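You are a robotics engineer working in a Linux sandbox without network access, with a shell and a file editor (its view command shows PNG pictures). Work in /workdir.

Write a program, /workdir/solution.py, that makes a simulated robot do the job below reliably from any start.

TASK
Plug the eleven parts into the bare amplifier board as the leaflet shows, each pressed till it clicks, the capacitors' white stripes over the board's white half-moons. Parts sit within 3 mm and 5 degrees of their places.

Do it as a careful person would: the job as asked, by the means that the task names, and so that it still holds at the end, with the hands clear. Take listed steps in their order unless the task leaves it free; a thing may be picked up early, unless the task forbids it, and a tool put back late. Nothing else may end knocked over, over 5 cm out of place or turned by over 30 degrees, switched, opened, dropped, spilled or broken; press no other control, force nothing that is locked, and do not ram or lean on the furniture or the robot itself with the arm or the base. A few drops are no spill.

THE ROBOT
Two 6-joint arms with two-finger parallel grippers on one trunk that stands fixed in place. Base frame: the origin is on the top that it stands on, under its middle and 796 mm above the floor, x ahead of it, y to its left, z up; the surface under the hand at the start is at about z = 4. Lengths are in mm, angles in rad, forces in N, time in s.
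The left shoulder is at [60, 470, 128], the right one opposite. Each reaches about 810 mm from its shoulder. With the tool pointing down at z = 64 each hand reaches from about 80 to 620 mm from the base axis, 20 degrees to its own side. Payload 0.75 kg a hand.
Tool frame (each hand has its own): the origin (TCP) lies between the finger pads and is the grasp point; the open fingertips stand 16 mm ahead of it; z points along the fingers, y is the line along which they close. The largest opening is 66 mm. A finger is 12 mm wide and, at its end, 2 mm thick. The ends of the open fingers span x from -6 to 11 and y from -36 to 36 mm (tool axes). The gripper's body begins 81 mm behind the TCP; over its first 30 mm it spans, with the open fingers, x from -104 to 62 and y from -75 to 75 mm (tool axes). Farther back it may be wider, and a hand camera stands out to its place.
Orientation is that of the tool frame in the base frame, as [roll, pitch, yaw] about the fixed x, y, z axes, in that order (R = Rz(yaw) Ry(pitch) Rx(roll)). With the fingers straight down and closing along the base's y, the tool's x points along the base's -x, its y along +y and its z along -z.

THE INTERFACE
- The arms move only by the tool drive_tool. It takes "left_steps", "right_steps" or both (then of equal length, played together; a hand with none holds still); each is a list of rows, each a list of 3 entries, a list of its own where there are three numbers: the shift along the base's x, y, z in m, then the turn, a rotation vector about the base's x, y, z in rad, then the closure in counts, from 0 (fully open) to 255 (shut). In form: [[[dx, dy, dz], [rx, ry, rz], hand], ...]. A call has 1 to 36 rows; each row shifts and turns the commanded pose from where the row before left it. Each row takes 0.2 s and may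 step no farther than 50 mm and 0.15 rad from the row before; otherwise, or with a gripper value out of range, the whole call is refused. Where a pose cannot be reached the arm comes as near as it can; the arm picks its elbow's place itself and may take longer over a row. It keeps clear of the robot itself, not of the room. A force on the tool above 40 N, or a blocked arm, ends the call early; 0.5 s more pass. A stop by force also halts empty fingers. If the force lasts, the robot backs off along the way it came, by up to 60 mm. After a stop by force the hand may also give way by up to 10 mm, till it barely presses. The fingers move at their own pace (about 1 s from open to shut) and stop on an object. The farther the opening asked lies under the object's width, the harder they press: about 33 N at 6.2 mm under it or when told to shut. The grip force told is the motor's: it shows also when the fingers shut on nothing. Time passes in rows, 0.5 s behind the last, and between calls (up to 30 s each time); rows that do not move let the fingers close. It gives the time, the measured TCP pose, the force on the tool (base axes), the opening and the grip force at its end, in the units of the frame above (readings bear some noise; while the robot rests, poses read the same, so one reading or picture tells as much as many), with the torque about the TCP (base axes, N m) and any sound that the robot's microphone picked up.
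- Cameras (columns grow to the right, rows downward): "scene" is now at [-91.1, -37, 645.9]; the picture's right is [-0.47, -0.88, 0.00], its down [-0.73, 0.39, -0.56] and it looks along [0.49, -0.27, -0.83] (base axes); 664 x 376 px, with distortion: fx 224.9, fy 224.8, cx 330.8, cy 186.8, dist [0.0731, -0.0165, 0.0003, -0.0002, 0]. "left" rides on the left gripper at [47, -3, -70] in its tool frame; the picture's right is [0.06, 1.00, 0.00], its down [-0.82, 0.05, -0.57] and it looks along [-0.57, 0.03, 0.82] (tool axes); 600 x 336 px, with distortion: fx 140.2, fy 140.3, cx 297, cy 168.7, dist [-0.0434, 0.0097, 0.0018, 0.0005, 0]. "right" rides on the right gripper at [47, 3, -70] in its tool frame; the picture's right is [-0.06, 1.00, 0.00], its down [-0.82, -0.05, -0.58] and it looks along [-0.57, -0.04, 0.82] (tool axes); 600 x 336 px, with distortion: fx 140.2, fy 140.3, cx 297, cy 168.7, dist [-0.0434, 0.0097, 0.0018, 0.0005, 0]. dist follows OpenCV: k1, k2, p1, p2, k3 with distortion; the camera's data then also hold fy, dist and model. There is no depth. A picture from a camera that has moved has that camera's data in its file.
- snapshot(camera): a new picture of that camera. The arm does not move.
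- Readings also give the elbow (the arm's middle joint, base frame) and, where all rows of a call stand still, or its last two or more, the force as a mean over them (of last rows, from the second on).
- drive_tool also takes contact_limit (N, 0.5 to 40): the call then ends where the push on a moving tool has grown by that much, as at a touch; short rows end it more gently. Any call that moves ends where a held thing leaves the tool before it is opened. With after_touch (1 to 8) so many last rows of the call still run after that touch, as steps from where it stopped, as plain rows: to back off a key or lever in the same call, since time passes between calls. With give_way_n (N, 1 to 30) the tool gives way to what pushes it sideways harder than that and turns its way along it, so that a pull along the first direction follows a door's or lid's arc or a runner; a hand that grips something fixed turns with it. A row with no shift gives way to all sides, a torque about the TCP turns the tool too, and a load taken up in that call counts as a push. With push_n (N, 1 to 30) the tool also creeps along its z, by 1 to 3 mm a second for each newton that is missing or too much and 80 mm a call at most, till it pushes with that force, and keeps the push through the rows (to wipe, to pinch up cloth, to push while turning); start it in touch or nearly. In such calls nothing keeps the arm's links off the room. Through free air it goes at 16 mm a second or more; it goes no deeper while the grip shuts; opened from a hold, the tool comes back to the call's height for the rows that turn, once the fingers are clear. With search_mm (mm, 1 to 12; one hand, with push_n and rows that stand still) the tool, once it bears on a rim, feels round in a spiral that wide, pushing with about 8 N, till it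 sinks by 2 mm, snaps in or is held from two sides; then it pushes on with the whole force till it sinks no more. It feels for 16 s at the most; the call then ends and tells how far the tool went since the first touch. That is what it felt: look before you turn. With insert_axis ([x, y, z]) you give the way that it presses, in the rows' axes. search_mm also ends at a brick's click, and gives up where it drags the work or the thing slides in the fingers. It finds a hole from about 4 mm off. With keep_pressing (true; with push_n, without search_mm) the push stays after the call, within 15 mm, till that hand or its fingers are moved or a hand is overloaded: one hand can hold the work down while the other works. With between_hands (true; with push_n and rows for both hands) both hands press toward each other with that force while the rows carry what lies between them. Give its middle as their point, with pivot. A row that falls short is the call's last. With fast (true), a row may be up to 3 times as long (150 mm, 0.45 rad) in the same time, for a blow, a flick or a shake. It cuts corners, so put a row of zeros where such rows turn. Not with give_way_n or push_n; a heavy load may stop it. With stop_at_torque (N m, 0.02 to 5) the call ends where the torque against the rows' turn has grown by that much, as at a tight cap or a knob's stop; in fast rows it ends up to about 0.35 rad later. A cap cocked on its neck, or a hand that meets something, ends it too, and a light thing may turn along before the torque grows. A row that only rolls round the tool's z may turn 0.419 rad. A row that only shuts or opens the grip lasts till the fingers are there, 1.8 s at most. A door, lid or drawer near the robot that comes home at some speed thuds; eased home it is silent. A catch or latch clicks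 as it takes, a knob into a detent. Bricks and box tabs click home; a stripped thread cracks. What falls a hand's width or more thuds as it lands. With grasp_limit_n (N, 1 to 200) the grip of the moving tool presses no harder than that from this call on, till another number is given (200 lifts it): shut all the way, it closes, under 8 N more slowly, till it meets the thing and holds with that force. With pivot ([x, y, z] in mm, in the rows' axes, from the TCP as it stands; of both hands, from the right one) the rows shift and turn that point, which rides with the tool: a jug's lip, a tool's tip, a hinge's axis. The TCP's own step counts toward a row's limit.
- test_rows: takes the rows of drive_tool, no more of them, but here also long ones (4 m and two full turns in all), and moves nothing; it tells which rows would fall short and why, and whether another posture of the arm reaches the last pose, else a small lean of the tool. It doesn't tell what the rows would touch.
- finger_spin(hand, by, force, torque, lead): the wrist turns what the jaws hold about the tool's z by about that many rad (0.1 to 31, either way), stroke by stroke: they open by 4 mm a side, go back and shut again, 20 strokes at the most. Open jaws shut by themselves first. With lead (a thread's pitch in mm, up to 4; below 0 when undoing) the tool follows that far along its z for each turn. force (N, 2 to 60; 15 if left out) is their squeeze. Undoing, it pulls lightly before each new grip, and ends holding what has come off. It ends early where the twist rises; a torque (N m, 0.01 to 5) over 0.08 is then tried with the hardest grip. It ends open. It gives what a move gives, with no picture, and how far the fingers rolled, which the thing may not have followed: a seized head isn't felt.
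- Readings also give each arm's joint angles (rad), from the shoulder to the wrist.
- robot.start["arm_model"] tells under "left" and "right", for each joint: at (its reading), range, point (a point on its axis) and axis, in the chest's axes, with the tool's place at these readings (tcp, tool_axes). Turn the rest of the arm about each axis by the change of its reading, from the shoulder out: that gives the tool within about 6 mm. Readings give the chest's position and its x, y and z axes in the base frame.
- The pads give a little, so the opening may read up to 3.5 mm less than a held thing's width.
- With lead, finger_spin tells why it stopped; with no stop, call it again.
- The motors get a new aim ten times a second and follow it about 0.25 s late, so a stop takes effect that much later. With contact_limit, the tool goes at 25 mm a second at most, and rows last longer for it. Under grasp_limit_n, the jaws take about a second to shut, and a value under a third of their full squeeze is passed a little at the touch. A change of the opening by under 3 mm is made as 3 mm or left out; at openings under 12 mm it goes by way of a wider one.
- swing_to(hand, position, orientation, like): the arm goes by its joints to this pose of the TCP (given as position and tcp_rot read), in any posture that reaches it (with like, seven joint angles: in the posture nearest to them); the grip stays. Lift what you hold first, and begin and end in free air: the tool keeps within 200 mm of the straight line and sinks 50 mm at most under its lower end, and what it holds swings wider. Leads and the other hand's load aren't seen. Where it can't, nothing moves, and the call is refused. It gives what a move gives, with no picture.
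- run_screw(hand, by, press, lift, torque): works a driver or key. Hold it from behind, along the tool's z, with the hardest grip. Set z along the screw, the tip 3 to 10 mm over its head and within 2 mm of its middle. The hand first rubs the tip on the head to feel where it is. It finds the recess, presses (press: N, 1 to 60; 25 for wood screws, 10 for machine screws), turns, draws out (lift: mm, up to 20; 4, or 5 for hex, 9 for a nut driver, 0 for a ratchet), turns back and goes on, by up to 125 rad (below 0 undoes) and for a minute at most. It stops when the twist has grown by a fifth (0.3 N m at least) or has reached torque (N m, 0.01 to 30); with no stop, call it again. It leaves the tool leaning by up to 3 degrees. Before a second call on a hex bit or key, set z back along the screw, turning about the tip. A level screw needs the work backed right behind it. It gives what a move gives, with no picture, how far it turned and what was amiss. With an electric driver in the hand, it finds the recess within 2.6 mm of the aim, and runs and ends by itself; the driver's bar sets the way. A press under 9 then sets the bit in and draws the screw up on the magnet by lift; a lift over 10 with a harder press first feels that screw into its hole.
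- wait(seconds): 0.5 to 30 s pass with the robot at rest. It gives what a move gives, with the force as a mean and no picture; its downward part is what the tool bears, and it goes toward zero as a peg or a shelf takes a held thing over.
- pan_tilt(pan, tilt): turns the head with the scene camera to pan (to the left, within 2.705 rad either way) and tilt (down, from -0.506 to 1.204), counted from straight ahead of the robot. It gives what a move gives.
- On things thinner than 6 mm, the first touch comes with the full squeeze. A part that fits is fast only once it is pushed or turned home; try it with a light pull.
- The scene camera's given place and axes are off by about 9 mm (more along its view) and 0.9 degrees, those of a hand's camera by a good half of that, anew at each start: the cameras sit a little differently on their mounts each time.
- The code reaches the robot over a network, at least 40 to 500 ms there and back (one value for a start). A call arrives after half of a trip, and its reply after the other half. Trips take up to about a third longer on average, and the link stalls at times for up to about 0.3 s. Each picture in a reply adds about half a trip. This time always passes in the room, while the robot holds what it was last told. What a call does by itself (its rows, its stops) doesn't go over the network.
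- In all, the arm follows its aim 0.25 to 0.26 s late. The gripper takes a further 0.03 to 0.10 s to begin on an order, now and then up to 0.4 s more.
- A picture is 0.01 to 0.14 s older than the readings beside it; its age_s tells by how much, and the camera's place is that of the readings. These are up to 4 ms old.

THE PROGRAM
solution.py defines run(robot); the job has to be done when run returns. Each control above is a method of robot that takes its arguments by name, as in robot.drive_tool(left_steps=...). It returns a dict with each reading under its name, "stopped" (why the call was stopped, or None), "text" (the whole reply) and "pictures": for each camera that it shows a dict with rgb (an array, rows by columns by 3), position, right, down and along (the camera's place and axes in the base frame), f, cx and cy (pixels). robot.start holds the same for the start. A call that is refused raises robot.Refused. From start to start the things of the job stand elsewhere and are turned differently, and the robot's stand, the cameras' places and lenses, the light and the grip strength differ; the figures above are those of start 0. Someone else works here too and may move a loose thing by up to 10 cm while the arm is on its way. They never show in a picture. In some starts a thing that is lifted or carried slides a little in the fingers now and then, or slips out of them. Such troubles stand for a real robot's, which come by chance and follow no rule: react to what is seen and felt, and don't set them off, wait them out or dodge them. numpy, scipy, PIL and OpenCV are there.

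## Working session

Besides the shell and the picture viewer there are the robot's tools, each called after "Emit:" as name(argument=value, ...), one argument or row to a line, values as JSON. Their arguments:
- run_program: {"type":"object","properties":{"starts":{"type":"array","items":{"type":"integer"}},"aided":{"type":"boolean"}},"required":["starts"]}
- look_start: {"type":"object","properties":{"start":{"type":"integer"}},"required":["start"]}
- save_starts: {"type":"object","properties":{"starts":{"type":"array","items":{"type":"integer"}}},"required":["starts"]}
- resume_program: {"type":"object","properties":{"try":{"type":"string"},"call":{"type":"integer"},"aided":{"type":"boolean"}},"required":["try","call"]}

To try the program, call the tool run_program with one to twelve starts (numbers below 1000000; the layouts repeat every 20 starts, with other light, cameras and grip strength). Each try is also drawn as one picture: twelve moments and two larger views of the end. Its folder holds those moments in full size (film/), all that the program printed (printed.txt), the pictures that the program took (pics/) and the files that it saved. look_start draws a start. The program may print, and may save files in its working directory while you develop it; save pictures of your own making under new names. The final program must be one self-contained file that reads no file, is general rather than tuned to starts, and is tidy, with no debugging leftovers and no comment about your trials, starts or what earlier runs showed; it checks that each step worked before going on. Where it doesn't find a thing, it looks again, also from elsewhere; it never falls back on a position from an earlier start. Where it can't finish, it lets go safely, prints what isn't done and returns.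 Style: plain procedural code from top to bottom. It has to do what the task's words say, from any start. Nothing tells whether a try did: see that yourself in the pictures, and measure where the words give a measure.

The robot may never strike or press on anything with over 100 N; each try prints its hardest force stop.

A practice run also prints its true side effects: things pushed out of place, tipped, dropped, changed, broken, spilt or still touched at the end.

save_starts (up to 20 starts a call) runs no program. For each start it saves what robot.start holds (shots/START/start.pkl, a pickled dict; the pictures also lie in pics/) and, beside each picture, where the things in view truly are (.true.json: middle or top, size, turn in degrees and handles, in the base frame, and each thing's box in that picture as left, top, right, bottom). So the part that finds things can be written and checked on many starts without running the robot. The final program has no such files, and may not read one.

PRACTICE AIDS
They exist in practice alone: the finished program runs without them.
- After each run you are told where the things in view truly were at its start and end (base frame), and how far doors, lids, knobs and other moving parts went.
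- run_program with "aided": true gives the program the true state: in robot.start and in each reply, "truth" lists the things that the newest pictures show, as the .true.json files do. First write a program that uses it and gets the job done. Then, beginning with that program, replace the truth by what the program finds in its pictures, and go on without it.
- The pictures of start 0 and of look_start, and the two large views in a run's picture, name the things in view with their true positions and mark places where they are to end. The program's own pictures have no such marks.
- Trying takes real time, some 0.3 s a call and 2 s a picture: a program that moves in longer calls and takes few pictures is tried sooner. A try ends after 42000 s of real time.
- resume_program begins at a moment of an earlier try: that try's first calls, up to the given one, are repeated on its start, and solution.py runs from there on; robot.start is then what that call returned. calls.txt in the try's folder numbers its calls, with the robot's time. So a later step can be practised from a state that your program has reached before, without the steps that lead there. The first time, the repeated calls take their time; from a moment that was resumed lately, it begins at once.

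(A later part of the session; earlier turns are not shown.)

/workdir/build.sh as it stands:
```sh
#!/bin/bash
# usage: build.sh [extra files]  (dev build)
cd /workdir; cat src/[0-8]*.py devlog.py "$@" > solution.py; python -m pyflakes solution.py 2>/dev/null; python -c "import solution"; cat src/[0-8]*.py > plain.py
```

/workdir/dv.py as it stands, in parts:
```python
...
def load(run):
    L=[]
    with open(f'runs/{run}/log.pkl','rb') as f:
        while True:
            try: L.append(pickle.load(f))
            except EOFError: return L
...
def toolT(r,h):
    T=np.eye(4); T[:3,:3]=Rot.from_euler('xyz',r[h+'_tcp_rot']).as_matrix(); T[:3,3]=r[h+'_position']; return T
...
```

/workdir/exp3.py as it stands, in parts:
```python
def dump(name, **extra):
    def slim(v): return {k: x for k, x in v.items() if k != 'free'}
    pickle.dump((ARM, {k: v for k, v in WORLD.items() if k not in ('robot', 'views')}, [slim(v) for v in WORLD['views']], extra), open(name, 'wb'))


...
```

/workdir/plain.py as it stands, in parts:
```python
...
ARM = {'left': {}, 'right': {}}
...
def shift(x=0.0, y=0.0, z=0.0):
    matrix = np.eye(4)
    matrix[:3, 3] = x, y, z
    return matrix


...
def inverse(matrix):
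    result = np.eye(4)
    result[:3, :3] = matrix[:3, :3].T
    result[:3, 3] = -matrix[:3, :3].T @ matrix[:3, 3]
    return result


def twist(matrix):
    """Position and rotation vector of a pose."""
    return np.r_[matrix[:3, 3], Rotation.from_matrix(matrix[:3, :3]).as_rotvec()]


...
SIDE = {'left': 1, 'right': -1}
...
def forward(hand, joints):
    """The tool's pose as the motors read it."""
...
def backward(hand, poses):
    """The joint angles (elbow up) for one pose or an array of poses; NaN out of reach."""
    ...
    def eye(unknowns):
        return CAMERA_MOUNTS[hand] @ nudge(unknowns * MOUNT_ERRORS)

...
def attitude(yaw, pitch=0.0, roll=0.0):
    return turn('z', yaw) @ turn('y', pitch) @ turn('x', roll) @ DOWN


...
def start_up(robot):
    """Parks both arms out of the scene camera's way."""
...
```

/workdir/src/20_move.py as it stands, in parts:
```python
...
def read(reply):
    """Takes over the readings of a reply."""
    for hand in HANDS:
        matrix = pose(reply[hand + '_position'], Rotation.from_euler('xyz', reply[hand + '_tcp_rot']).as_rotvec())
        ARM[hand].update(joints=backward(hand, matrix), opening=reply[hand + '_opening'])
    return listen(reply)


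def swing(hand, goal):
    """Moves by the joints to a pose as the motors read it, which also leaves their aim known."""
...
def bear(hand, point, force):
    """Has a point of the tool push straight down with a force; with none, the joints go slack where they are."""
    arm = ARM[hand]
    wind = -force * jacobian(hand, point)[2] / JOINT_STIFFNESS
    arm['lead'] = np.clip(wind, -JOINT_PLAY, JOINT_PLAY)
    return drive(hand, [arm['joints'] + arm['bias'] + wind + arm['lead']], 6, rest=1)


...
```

```bash
cd /workdir
cat > j1.py <<'E'
import pickle,numpy as np,plain as S
from dv import toolT,Rot
def calls(run):
    out=[];cmd={};known={}
    with open(f'runs/{run}/log.pkl','rb') as f:
        i=0
        while True:
            try: n,k,o=pickle.load(f)
            except EOFError: break
            i+=1
            if n=='swing_to':
                h=k['hand']; T=np.eye(4); T[:3,3]=k['position']; T[:3,:3]=Rot.from_euler('xyz',k['orientation']).as_matrix(); cmd[h]=T; known[h]=True; aims=[S.backward(h,T)]
            elif n=='drive_tool':
                h='left' if 'left_steps' in k else 'right'; aims=[]
                for m,r,c in k[h+'_steps']:
                    T=cmd[h].copy(); T[:3,3]+=np.array(m)*1000; T[:3,:3]=Rot.from_rotvec(r).as_matrix()@T[:3,:3]; cmd[h]=T; aims.append(S.backward(h,T))
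                if o['stopped']: cmd[h]=toolT(o,h)
                if 'search_mm' in k and not o['stopped']: known[h]=False
            else: continue
            out.append(dict(i=i,h=h,n=n,aims=np.array(aims),aim=S.backward(h,cmd[h]),q=S.backward(h,toolT(o,h)),T=toolT(o,h),F=np.array(o[h+'_force']),M=np.array(o[h+'_moment']),t=o['clock'],known=known[h],stopped=o['stopped'],op=o[h+'_opening'],qr=np.array(o[h+'_joint angles']),opt={a:b for a,b in k.items() if 'steps' not in a}))
    return out
if __name__=='__main__':
    for r in ('009_start12','009_start22'): pickle.dump(calls(r),open(f'c_{r}.pkl','wb'))
E
python j1.py; python - <<'E'
import pickle,numpy as np
np.set_printoptions(precision=1,suppress=True,linewidth=200,formatter={'float':lambda x:'%5.1f'%x})
C=pickle.load(open('/workdir/c_009_start12.pkl','rb'))
for a,b in ((334,344),(633,642)):
  for p,c in zip(C,C[1:]):
    if a<=c['i']<=b: print(c['i'],len(c['aims']),'da',(c['aim']-p['aim'])*1e3,'dq',(c['q']-p['q'])*1e3,'e',(c['aim']-c['q'])*1e3,'dp',c['T'][:3,3]-p['T'][:3,3])
E
```

```text
335 2 da [ -1.0  -1.2  18.0   4.7 -19.1  -1.7] dq [  0.2  -4.5  20.8   4.4 -19.6  -0.7] e [ -7.7 -27.5  10.1   9.2  -3.2  -3.3] dp [ -1.8  -1.1  -3.7]
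336 1 da [  0.0   0.0   0.0   1.8  -2.8   0.0] dq [ -0.6  -1.1   1.6   1.1  -2.2  -0.9] e [ -7.1 -26.4   8.5   9.9  -3.8  -2.4] dp [  0.1   0.0   0.1]
337 1 da [  0.0   0.0   0.0   2.1  -2.4  -0.0] dq [  0.4  -1.2   3.2   3.7  -8.0   1.3] e [ -7.6 -25.2   5.3   8.3   1.8  -3.7] dp [ -0.4   1.1  -0.3]
338 1 da [  0.0   0.0   0.0  -9.1   8.3   0.0] dq [ -5.1   0.5  -0.6  -0.9   7.6  -5.9] e [ -2.5 -25.7   5.9   0.1   2.5   2.2] dp [  1.6  -2.6  -0.1]
339 1 da [  0.0   0.0   0.0  16.6 -11.7  -0.0] dq [ -0.4  -0.2  -0.7   4.4  -2.3   5.2] e [ -2.1 -25.5   6.6  12.3  -6.9  -3.0] dp [ -0.2   0.9   0.3]
340 1 da [  0.0   0.0   0.0   6.5  -1.9  -7.8] dq [ -0.1  -1.4   0.7  17.1  -6.2 -12.8] e [ -2.0 -24.1   5.8   1.8  -2.5   2.0] dp [ -2.1   2.6   0.5]
341 1 da [  0.0   0.0   0.0 -15.7   9.9   0.0] dq [ -0.1  -0.9   1.2 -14.7  -0.7  -0.1] e [ -1.9 -23.2   4.6   0.8   8.1   2.1] dp [  2.3  -1.6   0.1]
342 8 da [ -0.0  41.0  -0.0   0.0   0.0  -0.0] dq [  0.8  12.3  -2.7  -4.6   8.9   1.1] e [ -2.7   5.5   7.3   5.4  -0.8   1.0] dp [ -0.6  -1.9  -5.4]
343 2 da [ -2.4  -0.2   7.4  -1.5   1.6  -1.2] dq [  0.0   0.0   0.0   0.0   0.0   0.0] e [ -5.1   5.3  14.7   3.9   0.8  -0.2] dp [  0.0   0.0   0.0]
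344 4 da [ -0.0  20.8  14.4  -0.4   0.6  -0.0] dq [ -0.4  -1.3   1.9   1.1  -2.3   0.3] e [ -4.7  27.4  27.2   2.3   3.7  -0.5] dp [  0.0   0.0   0.1]
634 5 da [ 14.1  19.8 -33.2 -35.7  18.7  24.7] dq [  7.2  21.4 -20.7 -25.9  18.2  17.6] e [  5.6   7.8   2.4  -6.4 -10.6   1.0] dp [  0.8   0.7  -5.2]
635 1 da [  0.0   0.0  -0.0  11.2 -12.4  -0.0] dq [  0.5  -0.1   0.2   3.7  -2.7  -1.7] e [  5.1   7.9   2.2   1.0 -20.3   2.8] dp [ -0.2   0.9   0.2]
636 1 da [ -0.0   0.0   0.0   0.0  -3.3   0.0] dq [  0.3   2.6  -4.4   4.4  -4.7  -0.1] e [  4.8   5.4   6.6  -3.4 -18.9   2.8] dp [  1.0   2.1   0.4]
637 1 da [  0.0  -0.0   0.0 -13.2  13.2  -8.3] dq [ -0.4  -0.1  -0.4  -8.4   0.1  -7.8] e [  5.2   5.4   7.0  -8.1  -5.8   2.4] dp [  1.1  -1.0  -0.1]
638 1 da [  0.0   0.0   0.0   9.3   6.7  12.2] dq [  0.7   1.3  -1.8  -0.0   7.0  11.4] e [  4.4   4.1   8.8   1.2  -6.1   3.1] dp [ -1.0  -0.3  -0.3]
639 1 da [ -0.0   0.0  -0.0   0.0   2.3  -0.0] dq [  0.8   0.2  -0.3   4.0  10.1   3.3] e [  3.6   3.9   9.1  -2.8 -13.9  -0.2] dp [ -2.2  -0.5  -0.2]
640 1 da [ -0.0   0.0   0.0 -12.6 -13.8 -11.2] dq [ -0.3  -1.0   2.0  -9.6 -15.1 -15.0] e [  3.8   5.0   7.1  -5.8 -12.6   3.6] dp [  3.0   0.3   0.1]
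641 6 da [  0.0  28.5   0.0   0.0   0.0   0.0] dq [  0.5  19.7  -0.4  -1.8  -6.2   0.3] e [  3.3  13.7   7.5  -4.0  -6.4   3.4] dp [  0.0  -0.3  -9.1]
642 3 da [ -1.9  -1.3  16.2   0.2  -3.3  -5.8] dq [ -0.4  -0.7   1.9   2.2  -2.4  -2.0] e [  1.9  13.1  21.8  -6.0  -7.3  -0.4] dp [ -0.1   0.0  -0.1]
```

```bash
cd /workdir && cat > exp4.py <<'E'


def run(robot):
    out=[]; rng=np.random.default_rng(0)
    start_up(robot); hand='right'; arm=ARM[hand]
    swing(hand, shift(330,-120,130)@attitude(0))
    base=arm['aim'].copy()
    def go(aims,rest=0):
        rows=[]; last=forward(hand,arm['aim'])
        for a in aims:
            T=forward(hand,a); rows.append([((T[:3,3]-last[:3,3])/1000).tolist(),twist(T@inverse(last))[3:].tolist(),0]); last=T
        arm['aim']=aims[-1]; r=read(robot.drive_tool(right_steps=rows)); return arm['joints'].copy(),forward(hand,arm['joints'])[:3,3]
    A=np.array([15,40,-30,22,22,22])/1000
    P={'fast':[-1,-1,0],'slow':[-1,-1,-.75,-.5,-.25,0],'swing':[1,1,-1,-1,0],'degauss':[1,-.8,.6,-.45,.3,-.15,0],'centre':[-1,-1,0,0,-.22],'taper':[-1.5,-1.5,-.6,-.2,0]}
    for name,p in P.items():
        for k in range(9):
            t=base+rng.uniform(-6,6,6)/1000*(k>2)
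            q,x=go([t+A*s for s in p]); e=t-q; q2=q
            if k%3==0: q2,x2=go([arm['aim']]*2)
            out.append((name,k,e*1000,(q2-q)*1000,x-forward(hand,t)[:3,3]))
    pickle.dump(out,open('out.pkl','wb'))
E
./build.sh exp4.py
```

```text
(no output)
```

Emit:
run_program(
  starts=[12,22],
)

```text
start 12: the program ran to its end; ended at 112 s after 75 calls; force stops 0; side effects: none; picture: runs/010_start12/film.png
truly, at the start (base frame, mm): bare amplifier board in its holder middle [357.0, -105.0, 16.0], turned -90.0 degrees; yellow transformer middle [386.0, 138.0, 25.0], turned -91.0 degrees; tall black striped capacitor middle [387.0, -255.0, 29.0], turned 90.0 degrees; tall black striped capacitor middle [383.0, 38.0, 29.0], turned -91.0 degrees; upright cooling block middle [387.0, -355.0, 27.0], turned -90.0 degrees; copper choke coil middle [387.0, -305.0, 23.0], turned -90.0 degrees; red film capacitor middle [324.0, 90.0, 23.0], turned -91.0 degrees; short blue striped capacitor middle [384.0, 88.0, 24.0], turned 89.0 degrees; orange speaker relay middle [326.0, 140.0, 22.0], turned -91.0 degrees; orange speaker relay middle [327.0, -279.0, 22.0], turned -90.0 degrees; green terminal block middle [323.0, 40.0, 21.0], turned -91.0 degrees; green terminal block middle [327.0, -331.0, 21.0], turned -90.0 degrees; white slotted parts stand middle [357.0, -305.0, 10.0], turned -90.0 degrees; solder spool middle [471.0, -295.0, 26.0], turned -65.0 degrees; blue test lead middle [265.0, -363.0, 3.0]; pink slotted parts stand middle [354.0, 89.0, 10.0], turned -91.0 degrees
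truly, at the end (base frame, mm): bare amplifier board in its holder middle [357.0, -105.0, 16.0], turned -90.0 degrees; yellow transformer middle [386.0, 138.0, 25.0], turned -91.0 degrees; tall black striped capacitor middle [387.0, -255.0, 29.0], turned 90.0 degrees; tall black striped capacitor middle [383.0, 38.0, 29.0], turned -91.0 degrees; upright cooling block middle [387.0, -355.0, 27.0], turned -90.0 degrees; copper choke coil middle [387.0, -305.0, 23.0], turned -90.0 degrees; red film capacitor middle [324.0, 90.0, 23.0], turned -91.0 degrees; short blue striped capacitor middle [384.0, 88.0, 24.0], turned 89.0 degrees; orange speaker relay middle [326.0, 140.0, 22.0], turned -91.0 degrees; orange speaker relay middle [327.0, -279.0, 22.0], turned -90.0 degrees; green terminal block middle [323.0, 40.0, 21.0], turned -91.0 degrees; green terminal block middle [327.0, -331.0, 21.0], turned -90.0 degrees; red test probe middle [269.0, -64.0, 6.0], turned 87.0 degrees; black test probe middle [233.0, -49.0, 6.0], turned 91.0 degrees; amplifier leaflet middle [513.0, -37.0, 147.0], turned -90.0 degrees; white slotted parts stand middle [357.0, -305.0, 10.0], turned -90.0 degrees

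start 22: the program ran to its end; ended at 114 s after 75 calls; force stops 0; side effects: none; picture: runs/010_start22/film.png
truly, at the start (base frame, mm): bare amplifier board in its holder middle [357.0, -105.0, 16.0], turned -90.0 degrees; yellow transformer middle [387.0, 145.0, 25.0], turned -90.0 degrees; tall black striped capacitor middle [387.0, -255.0, 29.0], turned 90.0 degrees; tall black striped capacitor middle [282.0, 85.0, 12.0], turned -125.0 degrees; upright cooling block middle [387.0, -355.0, 27.0], turned -90.0 degrees; copper choke coil middle [387.0, -305.0, 23.0], turned -90.0 degrees; red film capacitor middle [327.0, 95.0, 23.0], turned -90.0 degrees; short blue striped capacitor middle [387.0, 95.0, 24.0], turned 90.0 degrees; orange speaker relay middle [327.0, 145.0, 22.0], turned -90.0 degrees; orange speaker relay middle [327.0, -279.0, 22.0], turned -90.0 degrees; green terminal block middle [327.0, 45.0, 21.0], turned -90.0 degrees; green terminal block middle [327.0, -331.0, 21.0], turned -90.0 degrees; amplifier leaflet middle [513.0, -37.0, 147.0], turned -90.0 degrees; pink slotted parts stand middle [357.0, 95.0, 10.0], turned -90.0 degrees; red test probe middle [269.0, -64.0, 6.0], turned 87.0 degrees; black test probe middle [233.0, -49.0, 6.0], turned 91.0 degrees
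truly, at the end (base frame, mm): bare amplifier board in its holder middle [357.0, -105.0, 16.0], turned -90.0 degrees; yellow transformer middle [387.0, 145.0, 25.0], turned -90.0 degrees; tall black striped capacitor middle [387.0, -255.0, 29.0], turned 90.0 degrees; tall black striped capacitor middle [282.0, 85.0, 12.0], turned -125.0 degrees; upright cooling block middle [387.0, -355.0, 27.0], turned -90.0 degrees; copper choke coil middle [387.0, -305.0, 23.0], turned -90.0 degrees; red film capacitor middle [327.0, 95.0, 23.0], turned -90.0 degrees; short blue striped capacitor middle [387.0, 95.0, 24.0], turned 90.0 degrees; orange speaker relay middle [327.0, 145.0, 22.0], turned -90.0 degrees; orange speaker relay middle [327.0, -279.0, 22.0], turned -90.0 degrees; green terminal block middle [327.0, 45.0, 21.0], turned -90.0 degrees; green terminal block middle [327.0, -331.0, 21.0], turned -90.0 degrees; red test probe middle [269.0, -64.0, 6.0], turned 87.0 degrees; black test probe middle [233.0, -49.0, 6.0], turned 91.0 degrees; amplifier leaflet middle [513.0, -37.0, 147.0], turned -90.0 degrees; white slotted parts stand middle [357.0, -305.0, 10.0], turned -90.0 degrees
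```

```bash
cd /workdir && python - <<'E'
import pickle,numpy as np
np.set_printoptions(precision=1,suppress=True,linewidth=200,formatter={'float':lambda x:'%5.1f'%x})
for n in (12,22):
    O=pickle.load(open(f'runs/010_start{n}/out.pkl','rb'))
    for name in dict.fromkeys(o[0] for o in O):
        R=[o for o in O if o[0]==name]; e=np.array([o[2] for o in R]); d=np.array([o[3] for o in R])[::3]; x=np.array([o[4] for o in R])
        print(n,'%-8s'%name,'e',e.mean(0),'sd',e.std(0),'creep',d.mean(0),'xsd same',x[:3].std(0),'all',x.std(0))
E
```

```text
12 fast     e [  2.4  -4.3 -16.0   3.0   4.0   4.1] sd [  1.4   1.7   3.1   2.3   3.7   2.9] creep [  0.4   1.2  -1.7   0.4   1.2   0.7] xsd same [  0.2   0.5   0.3] all [  0.2   0.4   0.4]
12 slow     e [  4.2  -2.0 -19.3   2.8   4.0   3.7] sd [  0.9   1.2   2.5   0.9   2.5   2.2] creep [  0.3   0.5  -0.9  -0.5   0.1   0.4] xsd same [  0.3   0.3   0.3] all [  0.3   0.4   0.3]
12 swing    e [  3.4  -1.4 -19.9   3.3   5.4   3.1] sd [  2.1   1.0   1.9   2.2   2.3   2.8] creep [ -0.1   1.1  -1.5   2.7   1.9  -0.1] xsd same [  0.0   0.1   0.2] all [  0.4   0.5   0.4]
12 degauss  e [  1.5 -17.6  -9.8   0.6  -0.4   2.4] sd [  1.0   2.5   2.6   1.3   2.2   2.3] creep [ -0.1   0.0  -0.2  -0.0   0.2  -0.1] xsd same [  0.6   0.1   0.5] all [  0.4   0.8   0.6]
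12 centre   e [  2.8   0.3 -19.8   3.5   3.2   4.8] sd [  1.6   1.0   1.8   2.0   2.9   1.9] creep [  0.0   0.2  -0.4  -0.3  -0.4   0.1] xsd same [  0.5   0.4   0.1] all [  0.4   0.4   0.4]
12 taper    e [  2.9  -0.1 -19.8   3.7   3.6   1.2] sd [  1.1   1.4   3.0   1.7   2.5   2.4] creep [ -0.4   1.1  -0.8   2.5  -0.1  -1.0] xsd same [  0.3   0.3   0.1] all [  0.4   0.3   0.4]
22 fast     e [  0.9  -3.3 -17.1   3.7   5.0   2.7] sd [  2.8   3.2   6.3   2.1   5.0   3.4] creep [  0.8   1.2  -1.2   0.0  -0.0   0.1] xsd same [  0.3   0.5   0.6] all [  0.9   1.0   0.8]
22 slow     e [  3.5  -1.2 -19.4   2.7   5.0   4.6] sd [  1.8   2.5   4.9   2.3   3.6   2.7] creep [ -0.0  -0.1   0.0   0.8  -1.0  -0.2] xsd same [  0.4   0.5   0.4] all [  0.6   0.7   0.4]
22 swing    e [  1.8  -0.2 -20.7   3.8   5.7   4.7] sd [  2.2   3.0   6.9   1.3   5.4   2.5] creep [ -0.3   2.4  -3.2   0.9   2.3  -0.2] xsd same [  1.1   0.3   1.5] all [  1.3   0.6   1.2]
22 degauss  e [  0.8 -15.7 -11.9   0.5   0.3   1.5] sd [  2.3   3.3   4.3   1.5   3.0   3.0] creep [ -0.4  -0.5   0.3   0.8  -0.8  -0.6] xsd same [  0.6   0.8   1.1] all [  0.8   1.0   1.0]
22 centre   e [  1.8  -2.1 -17.1   2.8   2.8   5.1] sd [  1.9   3.6   5.6   1.9   3.3   2.9] creep [ -0.1   0.2  -0.5  -0.0   0.3  -0.1] xsd same [  0.9   0.4   0.7] all [  0.9   0.6   0.6]
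22 taper    e [  1.3  -0.4 -19.5   3.4   4.0   1.6] sd [  1.8   2.5   4.5   1.9   3.2   2.4] creep [  0.3   0.8  -0.8   1.2  -0.3   1.0] xsd same [  0.5   0.2   0.2] all [  0.9   0.7   0.6]
```

```bash
cd /workdir && python - <<'E'
import pickle,numpy as np,plain as S
np.set_printoptions(precision=2,suppress=True,linewidth=200,formatter={'float':lambda x:'%5.2f'%x})
for r in ('009_start12','009_start22'):
  C=pickle.load(open(f'c_{r}.pkl','rb'))
  for h in S.HANDS:
    m=-S.SIDE[h]; D=[];Q=[]
    for c in C:
        if c['h']!=h: continue
        q=np.delete(c['qr'],2)*[m,1,1,m,1,m]; T=S.forward(h,q); D.append(np.r_[c['T'][:3,3]-T[:3,3],S.twist(c['T']@S.inverse(T))[3:]*1e3]); Q.append((c['q']-q)*1e3)
    print(r,h,'mean',np.mean(D,0),'sd',np.std(D,0),'q',np.mean(Q,0),np.std(Q,0))
C=pickle.load(open('c_009_start12.pkl','rb'))
np.set_printoptions(formatter={'float':lambda x:'%5.1f'%x})
for a,b in ((334,344),(633,642)):
  for p,c in zip(C,C[1:]):
    q=lambda c: np.delete(c['qr'],2)
    if a<=c['i']<=b: print(c['i'],len(c['aims']),'da',(c['aim']-p['aim'])*1e3,'dq',(q(c)-q(p))*1e3,'e',(c['aim']-q(c))*1e3,'dp',c['T'][:3,3]-p['T'][:3,3])
E
```

```text
009_start12 left mean [ 0.03 -0.01 -0.01 -0.35  0.03  0.72] sd [ 0.29  0.27  0.38  1.21  1.13  1.02] q [ 0.07  0.01  0.12 -0.16 -0.23 -0.66] [ 0.71  1.00  1.64  1.31  1.36  1.22]
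009_start12 right mean [ 0.01  0.05  0.01  0.45 -0.10 -0.78] sd [ 0.27  0.25  0.31  1.10  1.13  1.05] q [-0.01 -0.15  0.26  0.24 -0.52  0.75] [ 0.72  0.89  1.35  1.39  1.27  1.46]
009_start22 left mean [ 0.04 -0.01  0.04 -0.29 -0.11  0.74] sd [ 0.28  0.25  0.34  1.24  1.11  1.03] q [ 0.03 -0.09  0.06  0.11 -0.19 -0.92] [ 0.70  0.90  1.29  1.44  1.31  1.36]
009_start22 right mean [ 0.00  0.00  0.00  0.28 -0.08 -0.77] sd [ 0.29  0.27  0.32  1.17  1.09  1.08] q [-0.02 -0.13  0.24 -0.02 -0.40  0.87] [ 0.81  0.89  1.24  1.30  1.27  1.39]
335 2 da [ -1.0  -1.2  18.0   4.7 -19.1  -1.7] dq [  0.0  -6.0  20.0   5.0 -21.0  -2.0] e [ -7.8 -27.1  10.0   9.1  -3.2  -2.2] dp [ -1.8  -1.1  -3.7]
336 1 da [  0.0   0.0   0.0   1.8  -2.8   0.0] dq [  0.0  -1.0   0.0   0.0   0.0   0.0] e [ -7.8 -26.1  10.0  10.9  -6.0  -2.2] dp [  0.1   0.0   0.1]
337 1 da [  0.0   0.0   0.0   2.1  -2.4  -0.0] dq [  0.0   0.0   2.0   4.0  -7.0   0.0] e [ -7.8 -26.1   8.0   9.0  -1.4  -2.2] dp [ -0.4   1.1  -0.3]
338 1 da [  0.0   0.0   0.0  -9.1   8.3   0.0] dq [ -5.0   0.0   0.0   0.0   7.0  -5.0] e [ -2.8 -26.1   8.0  -0.1  -0.0   2.8] dp [  1.6  -2.6  -0.1]
339 1 da [  0.0   0.0   0.0  16.6 -11.7  -0.0] dq [  0.0   0.0   0.0   3.0  -4.0   5.0] e [ -2.8 -26.1   8.0  13.6  -7.7  -2.2] dp [ -0.2   0.9   0.3]
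340 1 da [  0.0   0.0   0.0   6.5  -1.9  -7.8] dq [  0.0   0.0   0.0  18.0  -5.0 -12.0] e [ -2.8 -26.1   8.0   2.1  -4.6   2.1] dp [ -2.1   2.6   0.5]
341 1 da [  0.0   0.0   0.0 -15.7   9.9   0.0] dq [  0.0  -2.0   2.0 -16.0   0.0   0.0] e [ -2.8 -24.1   6.0   2.4   5.3   2.1] dp [  2.3  -1.6   0.1]
342 8 da [ -0.0  41.0  -0.0   0.0   0.0  -0.0] dq [  0.0  10.0   0.0  -2.0   5.0   0.0] e [ -2.8   6.9   6.0   4.4   0.3   2.1] dp [ -0.6  -1.9  -5.4]
343 2 da [ -2.4  -0.2   7.4  -1.5   1.6  -1.2] dq [  0.0   0.0   0.0  -1.0   0.0   0.0] e [ -5.2   6.7  13.4   3.9   1.9   0.9] dp [  0.0   0.0   0.0]
344 4 da [ -0.0  20.8  14.4  -0.4   0.6  -0.0] dq [  0.0   0.0   2.0   0.0  -2.0   2.0] e [ -5.2  27.5  25.8   3.5   4.5  -1.1] dp [  0.0   0.0   0.1]
634 5 da [ 14.1  19.8 -33.2 -35.7  18.7  24.7] dq [  5.0  22.0 -19.0 -24.0  18.0  14.0] e [  6.4   8.3   0.5  -7.2  -9.6   3.5] dp [  0.8   0.7  -5.2]
635 1 da [  0.0   0.0  -0.0  11.2 -12.4  -0.0] dq [  2.0   0.0  -2.0   3.0   0.0   2.0] e [  4.4   8.3   2.5   0.9 -22.0   1.5] dp [ -0.2   0.9   0.2]
636 1 da [ -0.0   0.0   0.0   0.0  -3.3   0.0] dq [  0.0   4.0  -7.0   4.0  -4.0   0.0] e [  4.4   4.3   9.5  -3.1 -21.3   1.5] dp [  1.0   2.1   0.4]
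637 1 da [  0.0  -0.0   0.0 -13.2  13.2  -8.3] dq [  0.0   0.0   0.0  -9.0   0.0  -9.0] e [  4.4   4.3   9.5  -7.2  -8.2   2.2] dp [  1.1  -1.0  -0.1]
638 1 da [  0.0   0.0   0.0   9.3   6.7  12.2] dq [  1.0   0.0   0.0   0.0   5.0  10.0] e [  3.4   4.3   9.5   2.1  -6.4   4.4] dp [ -1.0  -0.3  -0.3]
639 1 da [ -0.0   0.0  -0.0   0.0   2.3  -0.0] dq [  0.0   0.0   0.0   4.0   9.0   4.0] e [  3.4   4.3   9.5  -1.9 -13.1   0.4] dp [ -2.2  -0.5  -0.2]
640 1 da [ -0.0   0.0   0.0 -12.6 -13.8 -11.2] dq [  0.0   0.0   0.0 -11.0 -12.0 -12.0] e [  3.4   4.3   9.5  -3.6 -14.9   1.2] dp [  3.0   0.3   0.1]
641 6 da [  0.0  28.5   0.0   0.0   0.0   0.0] dq [  0.0  19.0   0.0   0.0  -7.0  -2.0] e [  3.4  13.7   9.5  -3.6  -7.9   3.2] dp [  0.0  -0.3  -9.1]
642 3 da [ -1.9  -1.3  16.2   0.2  -3.3  -5.8] dq [  0.0   0.0   2.0   0.0  -2.0   0.0] e [  1.5  12.4  23.7  -3.3  -9.2  -2.6] dp [ -0.1   0.0  -0.1]
```

```bash
cd /workdir && python - <<'E'
import pickle,numpy as np,plain as S
np.set_printoptions(precision=1,suppress=True,linewidth=200,formatter={'float':lambda x:'%5.1f'%x})
base=S.backward('right',S.shift(330,-120,130)@S.attitude(0)); T0=S.forward('right',base)
for n in (22,12):
    O=pickle.load(open(f'runs/010_start{n}/out.pkl','rb')); W=[]
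    for name in dict.fromkeys(o[0] for o in O):
        R=[o for o in O if o[0]==name]; m=np.mean([o[2] for o in R],0)
        for o in R:
            def cart(e): T=S.forward('right',base-e/1e3); return np.r_[T[:3,3]-T0[:3,3],S.twist(T@S.inverse(T0))[3:]*1e3]
            W.append(cart(o[2]-m))
            if n==22 and name in('slow','swing'): print(name,o[1],o[2]-m,'cart',W[-1],'creep',cart(-o[3]) if o[1]%3==0 else '')
    W=np.array(W); print(n,W.std(0)); print(np.corrcoef(W.T)); print('lag1',[round(np.corrcoef(W[1:,k],W[:-1,k])[0,1],2) for k in range(6)])
E
```

```text
slow 0 [ -0.4  -3.4   8.5   3.1  -4.9  -1.2] cart [  1.1   0.8   1.0  -1.7  -2.5  -0.2] creep [  0.1   0.2   0.1   0.0   0.0   0.0]
slow 1 [  1.7  -0.7   1.3  -1.4  -1.3   1.9] cart [  0.4  -0.2   0.1   0.3   1.5  -0.1] creep 
slow 2 [ -2.2  -2.1   3.7   3.0  -1.5  -3.0] cart [  0.1   0.8   0.2  -1.7  -2.5  -0.2] creep 
slow 3 [ -1.6  -2.8   4.8   2.3  -3.5  -4.0] cart [  0.1   0.6   0.1  -2.6  -0.8  -1.9] creep [ -0.1   0.3   0.0   2.0  -0.0  -0.0]
slow 4 [  1.5   1.2  -3.7  -1.4  -0.2   1.7] cart [ -0.3  -1.0  -0.6  -1.3   2.8  -0.0] creep 
slow 5 [  0.4   1.3  -2.1  -2.3   0.2  -1.4] cart [ -0.5  -0.2  -0.1   0.8   2.2  -2.3] creep 
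slow 6 [  1.1   1.5  -2.4  -3.4   2.3   3.2] cart [ -0.2  -0.0  -0.1   3.1   1.8   1.3] creep [  0.0   0.2   0.0   2.0   0.0   0.0]
slow 7 [ -3.0  -0.0  -1.0   1.2   0.6  -1.4] cart [ -1.0   0.5  -0.3  -1.1  -0.7   1.8] creep 
slow 8 [  2.6   5.2  -8.9  -1.2   8.2   4.3] cart [  0.3  -1.1  -0.3   4.3  -1.8   1.5] creep 
swing 0 [  2.5  -4.6  10.4   1.6  -8.8   2.1] cart [  1.8  -0.1   1.0  -3.4   0.6  -0.1] creep [  0.2   0.2  -0.6  -0.0  -0.0  -0.0]
swing 1 [ -0.9   4.0  -2.3  -0.9  -1.6   0.1] cart [ -1.0  -0.4   1.1   0.6   0.7   0.9] creep 
swing 2 [  0.6  -0.0  -7.5   2.0   7.3   1.0] cart [  0.2  -0.8  -2.2  -1.4  -1.4   0.8] creep 
swing 3 [ -1.4   3.9  -9.8   0.3   5.9  -2.3] cart [ -1.3  -0.8  -1.2  -0.2  -0.2  -0.8] creep [  0.4   0.6   0.3  -2.0   3.0  -0.9]
swing 4 [ -4.2   1.7  -5.4  -0.8   4.2  -4.6] cart [ -2.0   0.8  -0.8   0.9   0.3  -0.6] creep 
swing 5 [ -2.0   1.9  -3.7  -2.0   4.6  -0.2] cart [ -1.0   0.7  -0.2   3.5  -0.2   1.4] creep 
swing 6 [  0.6  -1.1   6.0   1.0  -4.0  -2.0] cart [  0.8   0.3   1.3   0.1  -1.3  -2.4] creep [ -0.0   0.2  -0.1  -0.0   2.0   0.0]
swing 7 [  2.9  -4.3   5.2   0.5  -1.6   2.1] cart [  1.7   0.0  -0.4  -0.9   0.0  -0.6] creep 
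swing 8 [  1.9  -1.5   7.1  -1.6  -6.1   3.8] cart [  0.8   0.2   1.4   0.6   1.6   1.5] creep 
22 [  0.9   0.8   0.8   2.0   1.7   1.5]
[[  1.0  -0.0   0.4  -0.1  -0.0   0.1]
 [ -0.0   1.0   0.1  -0.2  -0.1   0.2]
 [  0.4   0.1   1.0   0.0  -0.2  -0.1]
 [ -0.1  -0.2   0.0   1.0   0.0   0.3]
 [ -0.0  -0.1  -0.2   0.0   1.0  -0.1]
 [  0.1   0.2  -0.1   0.3  -0.1   1.0]]
lag1 [np.float64(0.24), np.float64(0.05), np.float64(-0.04), np.float64(-0.19), np.float64(-0.34), np.float64(-0.15)]
12 [  0.4   0.5   0.4   1.6   1.9   2.1]
[[  1.0   0.0  -0.0   0.2   0.1  -0.4]
 [  0.0   1.0  -0.1   0.2  -0.4  -0.2]
 [ -0.0  -0.1   1.0  -0.1   0.2   0.0]
 [  0.2   0.2  -0.1   1.0  -0.0  -0.4]
 [  0.1  -0.4   0.2  -0.0   1.0   0.0]
 [ -0.4  -0.2   0.0  -0.4   0.0   1.0]]
lag1 [np.float64(-0.16), np.float64(0.23), np.float64(0.11), np.float64(-0.36), np.float64(0.08), np.float64(-0.01)]
```

```bash
cd /workdir
grep "> fill\|pick\b\|> put\|< inspect\|look_round\|enter_pins\|press_on_top\|!!\|travel failed" runs/009_start22/trace.txt | grep -v "< look_round\|< pick = True" | sed 's/ T\[[^]]*\]\/[0-9]*\/-\?[0-9]* \([0-9.]*\)$/ \1/; s/enter_pins.*= /enter /; s/  */ /g; s/stopped in row//; s/(the readings.*//' | cut -c1-105 | sed -n '1,150p'
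```

```text
 69 121.9 > fill 0
 78 181.8 < inspect = [4] termi@T[327.3 42.2 15.1]/0/0? merit 1.16
 90 230.2 < inspect = [4] termi@T[ 324.2 -334.6 15.1]/0/0? merit 1.31
 90 230.2 > pick termi@T[ 324.2 -334.6 15.1]/0/0? right 24.00
101 247.5 > put right boardT[ 319.3 -128.3 25. ]/0/0
107 255.4 - enter True off [ 1. -0.5 -1.4] [-0.8 0.6 -0.3]
109 258.1 !! right snap None 
114 263.9 > fill 1
124 301.5 < inspect = [4] termi@T[327.4 42.1 15. ]/0/0? merit 1.18
124 301.5 > pick termi@T[327.4 42.1 15. ]/0/0? right 12.00
136 323.4 > put right boardT[ 318.9 -172.7 25.2]/0/0
143 336.1 - enter True off [-1.7 -1.4 2.2] [-0.5 0.7 0. ]
148 342.0 !! right None  2 (right hand): the force on the tool passed its limit at 43 N 
153 347.1 > press_on_top termi@T[ 317.4 -171.9 25.4]/0/0
167 362.5 !! right snap None 
169 366.0 < press_on_top = True 
169 366.0 > fill 2
169 366.0 > pick relay@T[ 324.6 -282.6 14.8]/0/0 right 15.50
180 378.5 > put right boardT[320.5 -46.3 25. ]/0/0
192 393.3 - enter True off [-0.1 1.9 2.1] [ 0.3 0. -0.2]
196 398.6 !! right snap None 
201 405.1 > fill 3
201 405.1 > pick relay@T[328. 142.3 15.4]/0/0 left 15.50
212 423.6 > put left boardT[319.5 -86.8 25.1]/0/0
222 455.6 !! search ended [0.0, 0.4, -3.1]
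222 455.6 - enter True off [0.3 0.7 1.2] [-0.1 1.7 -1.1]
227 462.9 !! left None  3 (left hand): the force on the tool passed its limit at 40 N 
233 469.9 > press_on_top relay@T[320.1 -84.7 26.1]/0/-1
241 485.8 !! right snap None 
243 489.1 < press_on_top = True 
243 489.1 > fill 4
243 489.1 > pick film @T[327.7 92.4 15. ]/0/0 right 12.00
254 502.1 > put right boardT[355.6 -98.3 25.7]/0/0
264 514.2 - enter True off [-0.3 0.5 3.2] [0.3 0.2 0. ]
266 516.8 !! right snap None 
271 523.0 > fill 5
271 523.0 > pick choke@T[ 384.6 -309.2 15.4]/0/0 right 16.00
281 536.9 > put right boardT[356.1 -50.1 25.3]/0/0
286 545.2 > put right boardT[356.1 -50.1 25.3]/0/179
299 563.3 - enter True off [ 0.6 -1.1 2.9] [-0.3 -0.1 0.2]
303 568.7 !! right None  4 (right hand): the force on the tool passed its limit at 40 N 
308 573.8 > press_on_top choke@T[356.1 -50.3 25.2]/0/179?
311 579.9 < press_on_top = False 
321 614.9 < inspect = [4] choke@None merit 0.58
321 614.9 > look_round 0
362 739.8 < inspect = [4] choke@T[348.5 -38.1 33.2]/90/-96 merit 0.83
362 739.8 > pick choke@T[348.5 -38.1 33.2]/90/-96 right 16.00
373 761.8 > put right tableT[176.9 12.7 7.3]/90/90
395 817.0 < inspect = [4] choke@T[180.7 15. 7.7]/90/89? merit 1.61
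395 817.0 > pick choke@T[180.7 15. 7.7]/90/89? right 16.00
408 842.2 > put right slotT[ 323.9 -383.7 15.4]/0/0
410 848.9 > put right slotT[328.4 156.1 15.4]/0/178
422 887.3 !! search ended [2.7, -2.0, -4.6]
422 887.3 - enter True off [-1.2 -4.9 -1.1] [-5.4 0.1 -1.9]
434 916.2 < inspect = [view view] choke@T[325.3 136.9 33. ]/172/-19 merit 1.09
434 916.2 > pick choke@T[325.3 136.9 33. ]/172/-19 left 16.00
444 935.5 > put left tableT[180.4 99.5 7.3]/90/44
466 993.7 < inspect = [4] choke@T[193. 89.3 7.5]/90/-135? merit 1.43
466 993.7 > pick choke@T[193. 89.3 7.5]/90/-135? left 16.00
478 1018.3 > put left boardT[355.9 -50.6 24.8]/0/0
486 1035.6 !! search ended [-6.0, -0.4, -4.0]
486 1035.6 - enter True off [-7.1 -1.4 2.8] [-2.4 0.2 -0.6]
489 1041.2 !! left None  4 (left hand): the force on the tool passed its limit at 44 N 
495 1047.5 > press_on_top choke@T[355.5 -50.8 25.5]/0/0?
499 1057.8 < press_on_top = False 
509 1090.1 < inspect = [4] choke@None merit -0.48
509 1090.1 > look_round 20
547 1196.8 < inspect = [4] choke@T[387.4 -68.4 33.1]/89/144 merit 0.84
547 1196.8 > pick choke@T[387.4 -68.4 33.1]/89/144 right 16.00
557 1216.8 > put right tableT[179.7 6. 7.2]/90/135
580 1272.5 < inspect = [4] choke@T[182.1 6.3 7.9]/90/134? merit 1.63
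580 1272.5 > pick choke@T[182.1 6.3 7.9]/90/134? left 16.00
596 1296.7 > put left slotT[327.5 160.3 15.3]/0/-179
606 1310.8 - enter True off [-0.1 1.4 2.2] [ 1.3 -0.2 0.3]
611 1315.9 > pick choke@T[327.2 163.6 15.4]/0/-179 left 16.00
622 1328.6 > put left boardT[355.8 -50.3 25. ]/0/0
630 1349.3 !! left None  10 (left hand): it sank and bears again, or is held from two sides; the commande
630 1349.3 - enter True off [ 0.5 -0.7 0.2] [ 1.3 1.1 -0.2]
633 1353.4 !! left snap None 
638 1360.5 > fill 6
638 1360.5 > pick blue @T[389.3 95.6 15. ]/0/178 right 13.00
664 1417.0 < inspect = [4] blue @T[386.8 94.1 15.2]/0/177 merit 0.76
664 1417.0 > pick blue @T[386.8 94.1 15.2]/0/177 right 13.00
680 1444.7 > put right boardT[ 355.5 -154.2 24.3]/0/0
696 1494.4 < inspect = [4] blue @None merit -0.41
696 1494.4 > look_round -20
725 1546.9 > pick blue @T[ 368.1 -159.7 32.2]/90/56 right 13.00
736 1581.3 > put right tableT[175.4 12.7 6.4]/90/90
755 1623.4 < inspect = [view view view] blue @T[180.4 13.7 6.1]/88/83 merit 1.20
755 1623.4 > pick blue @T[180.4 13.7 6.1]/88/83 right 13.00
766 1648.2 > put right slotT[ 323.8 -347.7 15.3]/0/0
773 1662.1 - enter True off [ 0.6 -0.8 0.4] [-1.4 1.2 0.4]
778 1667.0 > pick blue @T[ 324.3 -348.3 15.4]/0/0 right 13.00
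788 1680.4 > put right boardT[ 355.1 -154.4 24.9]/0/0
796 1690.4 - enter True off [-0.9 -1.1 -0.4] [-0.7 0.2 -0.1]
800 1696.1 !! right None  4 (right hand): the force on the tool passed its limit at 43 N 
805 1701.2 > press_on_top blue @T[ 355.3 -154.1 25.3]/0/0?
808 1704.3 < press_on_top = False 
818 1738.9 < inspect = [4] blue @T[ 348.2 -159.8 31.9]/88/-43 merit 0.82
818 1738.9 > pick blue @T[ 348.2 -159.8 31.9]/88/-43 right 13.00
828 1760.5 > put right tableT[175.4 12.7 6.4]/90/90
850 1814.5 < inspect = [4] blue @None merit -0.52
850 1814.5 > look_round 0
880 1872.3 > pick blue @T[138.3 -66.8 5.2]/89/139 right 13.00
892 1905.6 > put right slotT[ 323.8 -374.4 15.4]/0/0
894 1912.0 > put right slotT[ 323.9 -243.4 15.4]/0/179
896 1919.9 > put right slotT[ 323.9 -295.8 15.4]/0/0
898 1927.3 > put right slotT[ 323.9 -269.6 15.4]/0/0
900 1929.1 > put right slotT[ 323.9 -269.6 15.4]/0/0
902 1930.8 > put right slotT[ 323.9 -243.4 15.4]/0/179
913 1948.7 - enter True off [-0.9 -0.8 -0.4] [-0.1 1.4 -1.1]
929 1997.4 < inspect = [4] blue @None merit 0.42
929 1997.4 > look_round 20
958 2055.4 > fill 7
958 2055.4 > pick coole@T[ 382.5 -358.6 15.8]/0/1 right 22.00
970 2083.6 > put right boardT[ 390.9 -174.9 24.8]/0/0
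977 2094.1 - enter True off [-1.4 -0.8 2.7] [-0.6 0.3 -0.1]
987 2106.1 > press_on_top coole@T[ 390.9 -175. 25.8]/0/-4
995 2115.3 !! right snap None 
997 2118.5 < press_on_top = True 
997 2118.5 > fill 8
1003 2136.7 < inspect = [view view] trans@T[391.6 139.8 30.5]/91/-15 merit 1.20
1003 2136.7 > pick trans@T[391.6 139.8 30.5]/91/-15 right 24.00
1016 2160.7 > put right slotT[ 320.9 -345.5 15.4]/0/2
1021 2171.6 > put right slotT[ 321.9 -368.3 15.4]/0/2
1034 2183.4 - enter True off [-1.9 -2.7 2.2] [-1.2 0.6 -0.2]
1039 2188.2 > pick trans@T[ 321.2 -359.1 15.5]/0/6 right 30.00
1049 2200.7 > put right boardT[392.5 -50.8 25.1]/0/179
1061 2218.9 - enter True off [-0.1 0.7 2.2] [ 0. -0.1 0.2]
1063 2221.7 !! right snap None 
1068 2227.8 > fill 9
1074 2250.0 < inspect = [view view] tall @T[192.3 181.2 8.4]/91/-39 merit 1.44
1074 2250.0 > pick tall @T[ 379. -258.7 15.1]/0/177 right 18.00
1085 2271.6 > put right boardT[390.9 -99.6 23.9]/0/0
1097 2290.7 - enter True off [-1. 0.5 3.3] [ 0.9 1. -0.9]
1107 2303.6 > press_on_top tall @T[391.4 -98.5 25.1]/0/0?
1110 2307.8 < press_on_top = False 
1120 2341.4 < inspect = [4] tall @None merit -0.08
1120 2341.4 > pick tall @T[192.3 181.2 8.4]/91/-39 right 18.00
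1131 2361.3 > put right boardT[391.4 -98.5 25.1]/0/0
1133 2368.3 > put right slotT[ 376.5 -234.5 15.5]/0/2
1135 2371.8 > put right slotT[ 320. -312.8 15.5]/0/2
1137 2374.0 > put right slotT[ 377.7 -259.7 15.5]/0/2
1139 2376.2 > put right slotT[ 378.8 -284.9 15.5]/0/2
1144 2381.8 > put right slotT[ 321.2 -338. 15.5]/0/2
1151 2389.9 - enter True off [-0.8 -0.3 0.2] [-1.2 1.2 0.7]
1156 2394.8 > pick tall @T[ 320.8 -348.8 15.9]/0/0 right 18.00
1167 2407.4 > put right boardT[391.4 -98.5 25.1]/0/0
1180 2424.0 - enter True off [-0.5 0.1 1.6] [0.8 0.4 0.2]
1190 2437.0 > press_on_top tall @T[391.6 -98.5 25.4]/0/0?
```

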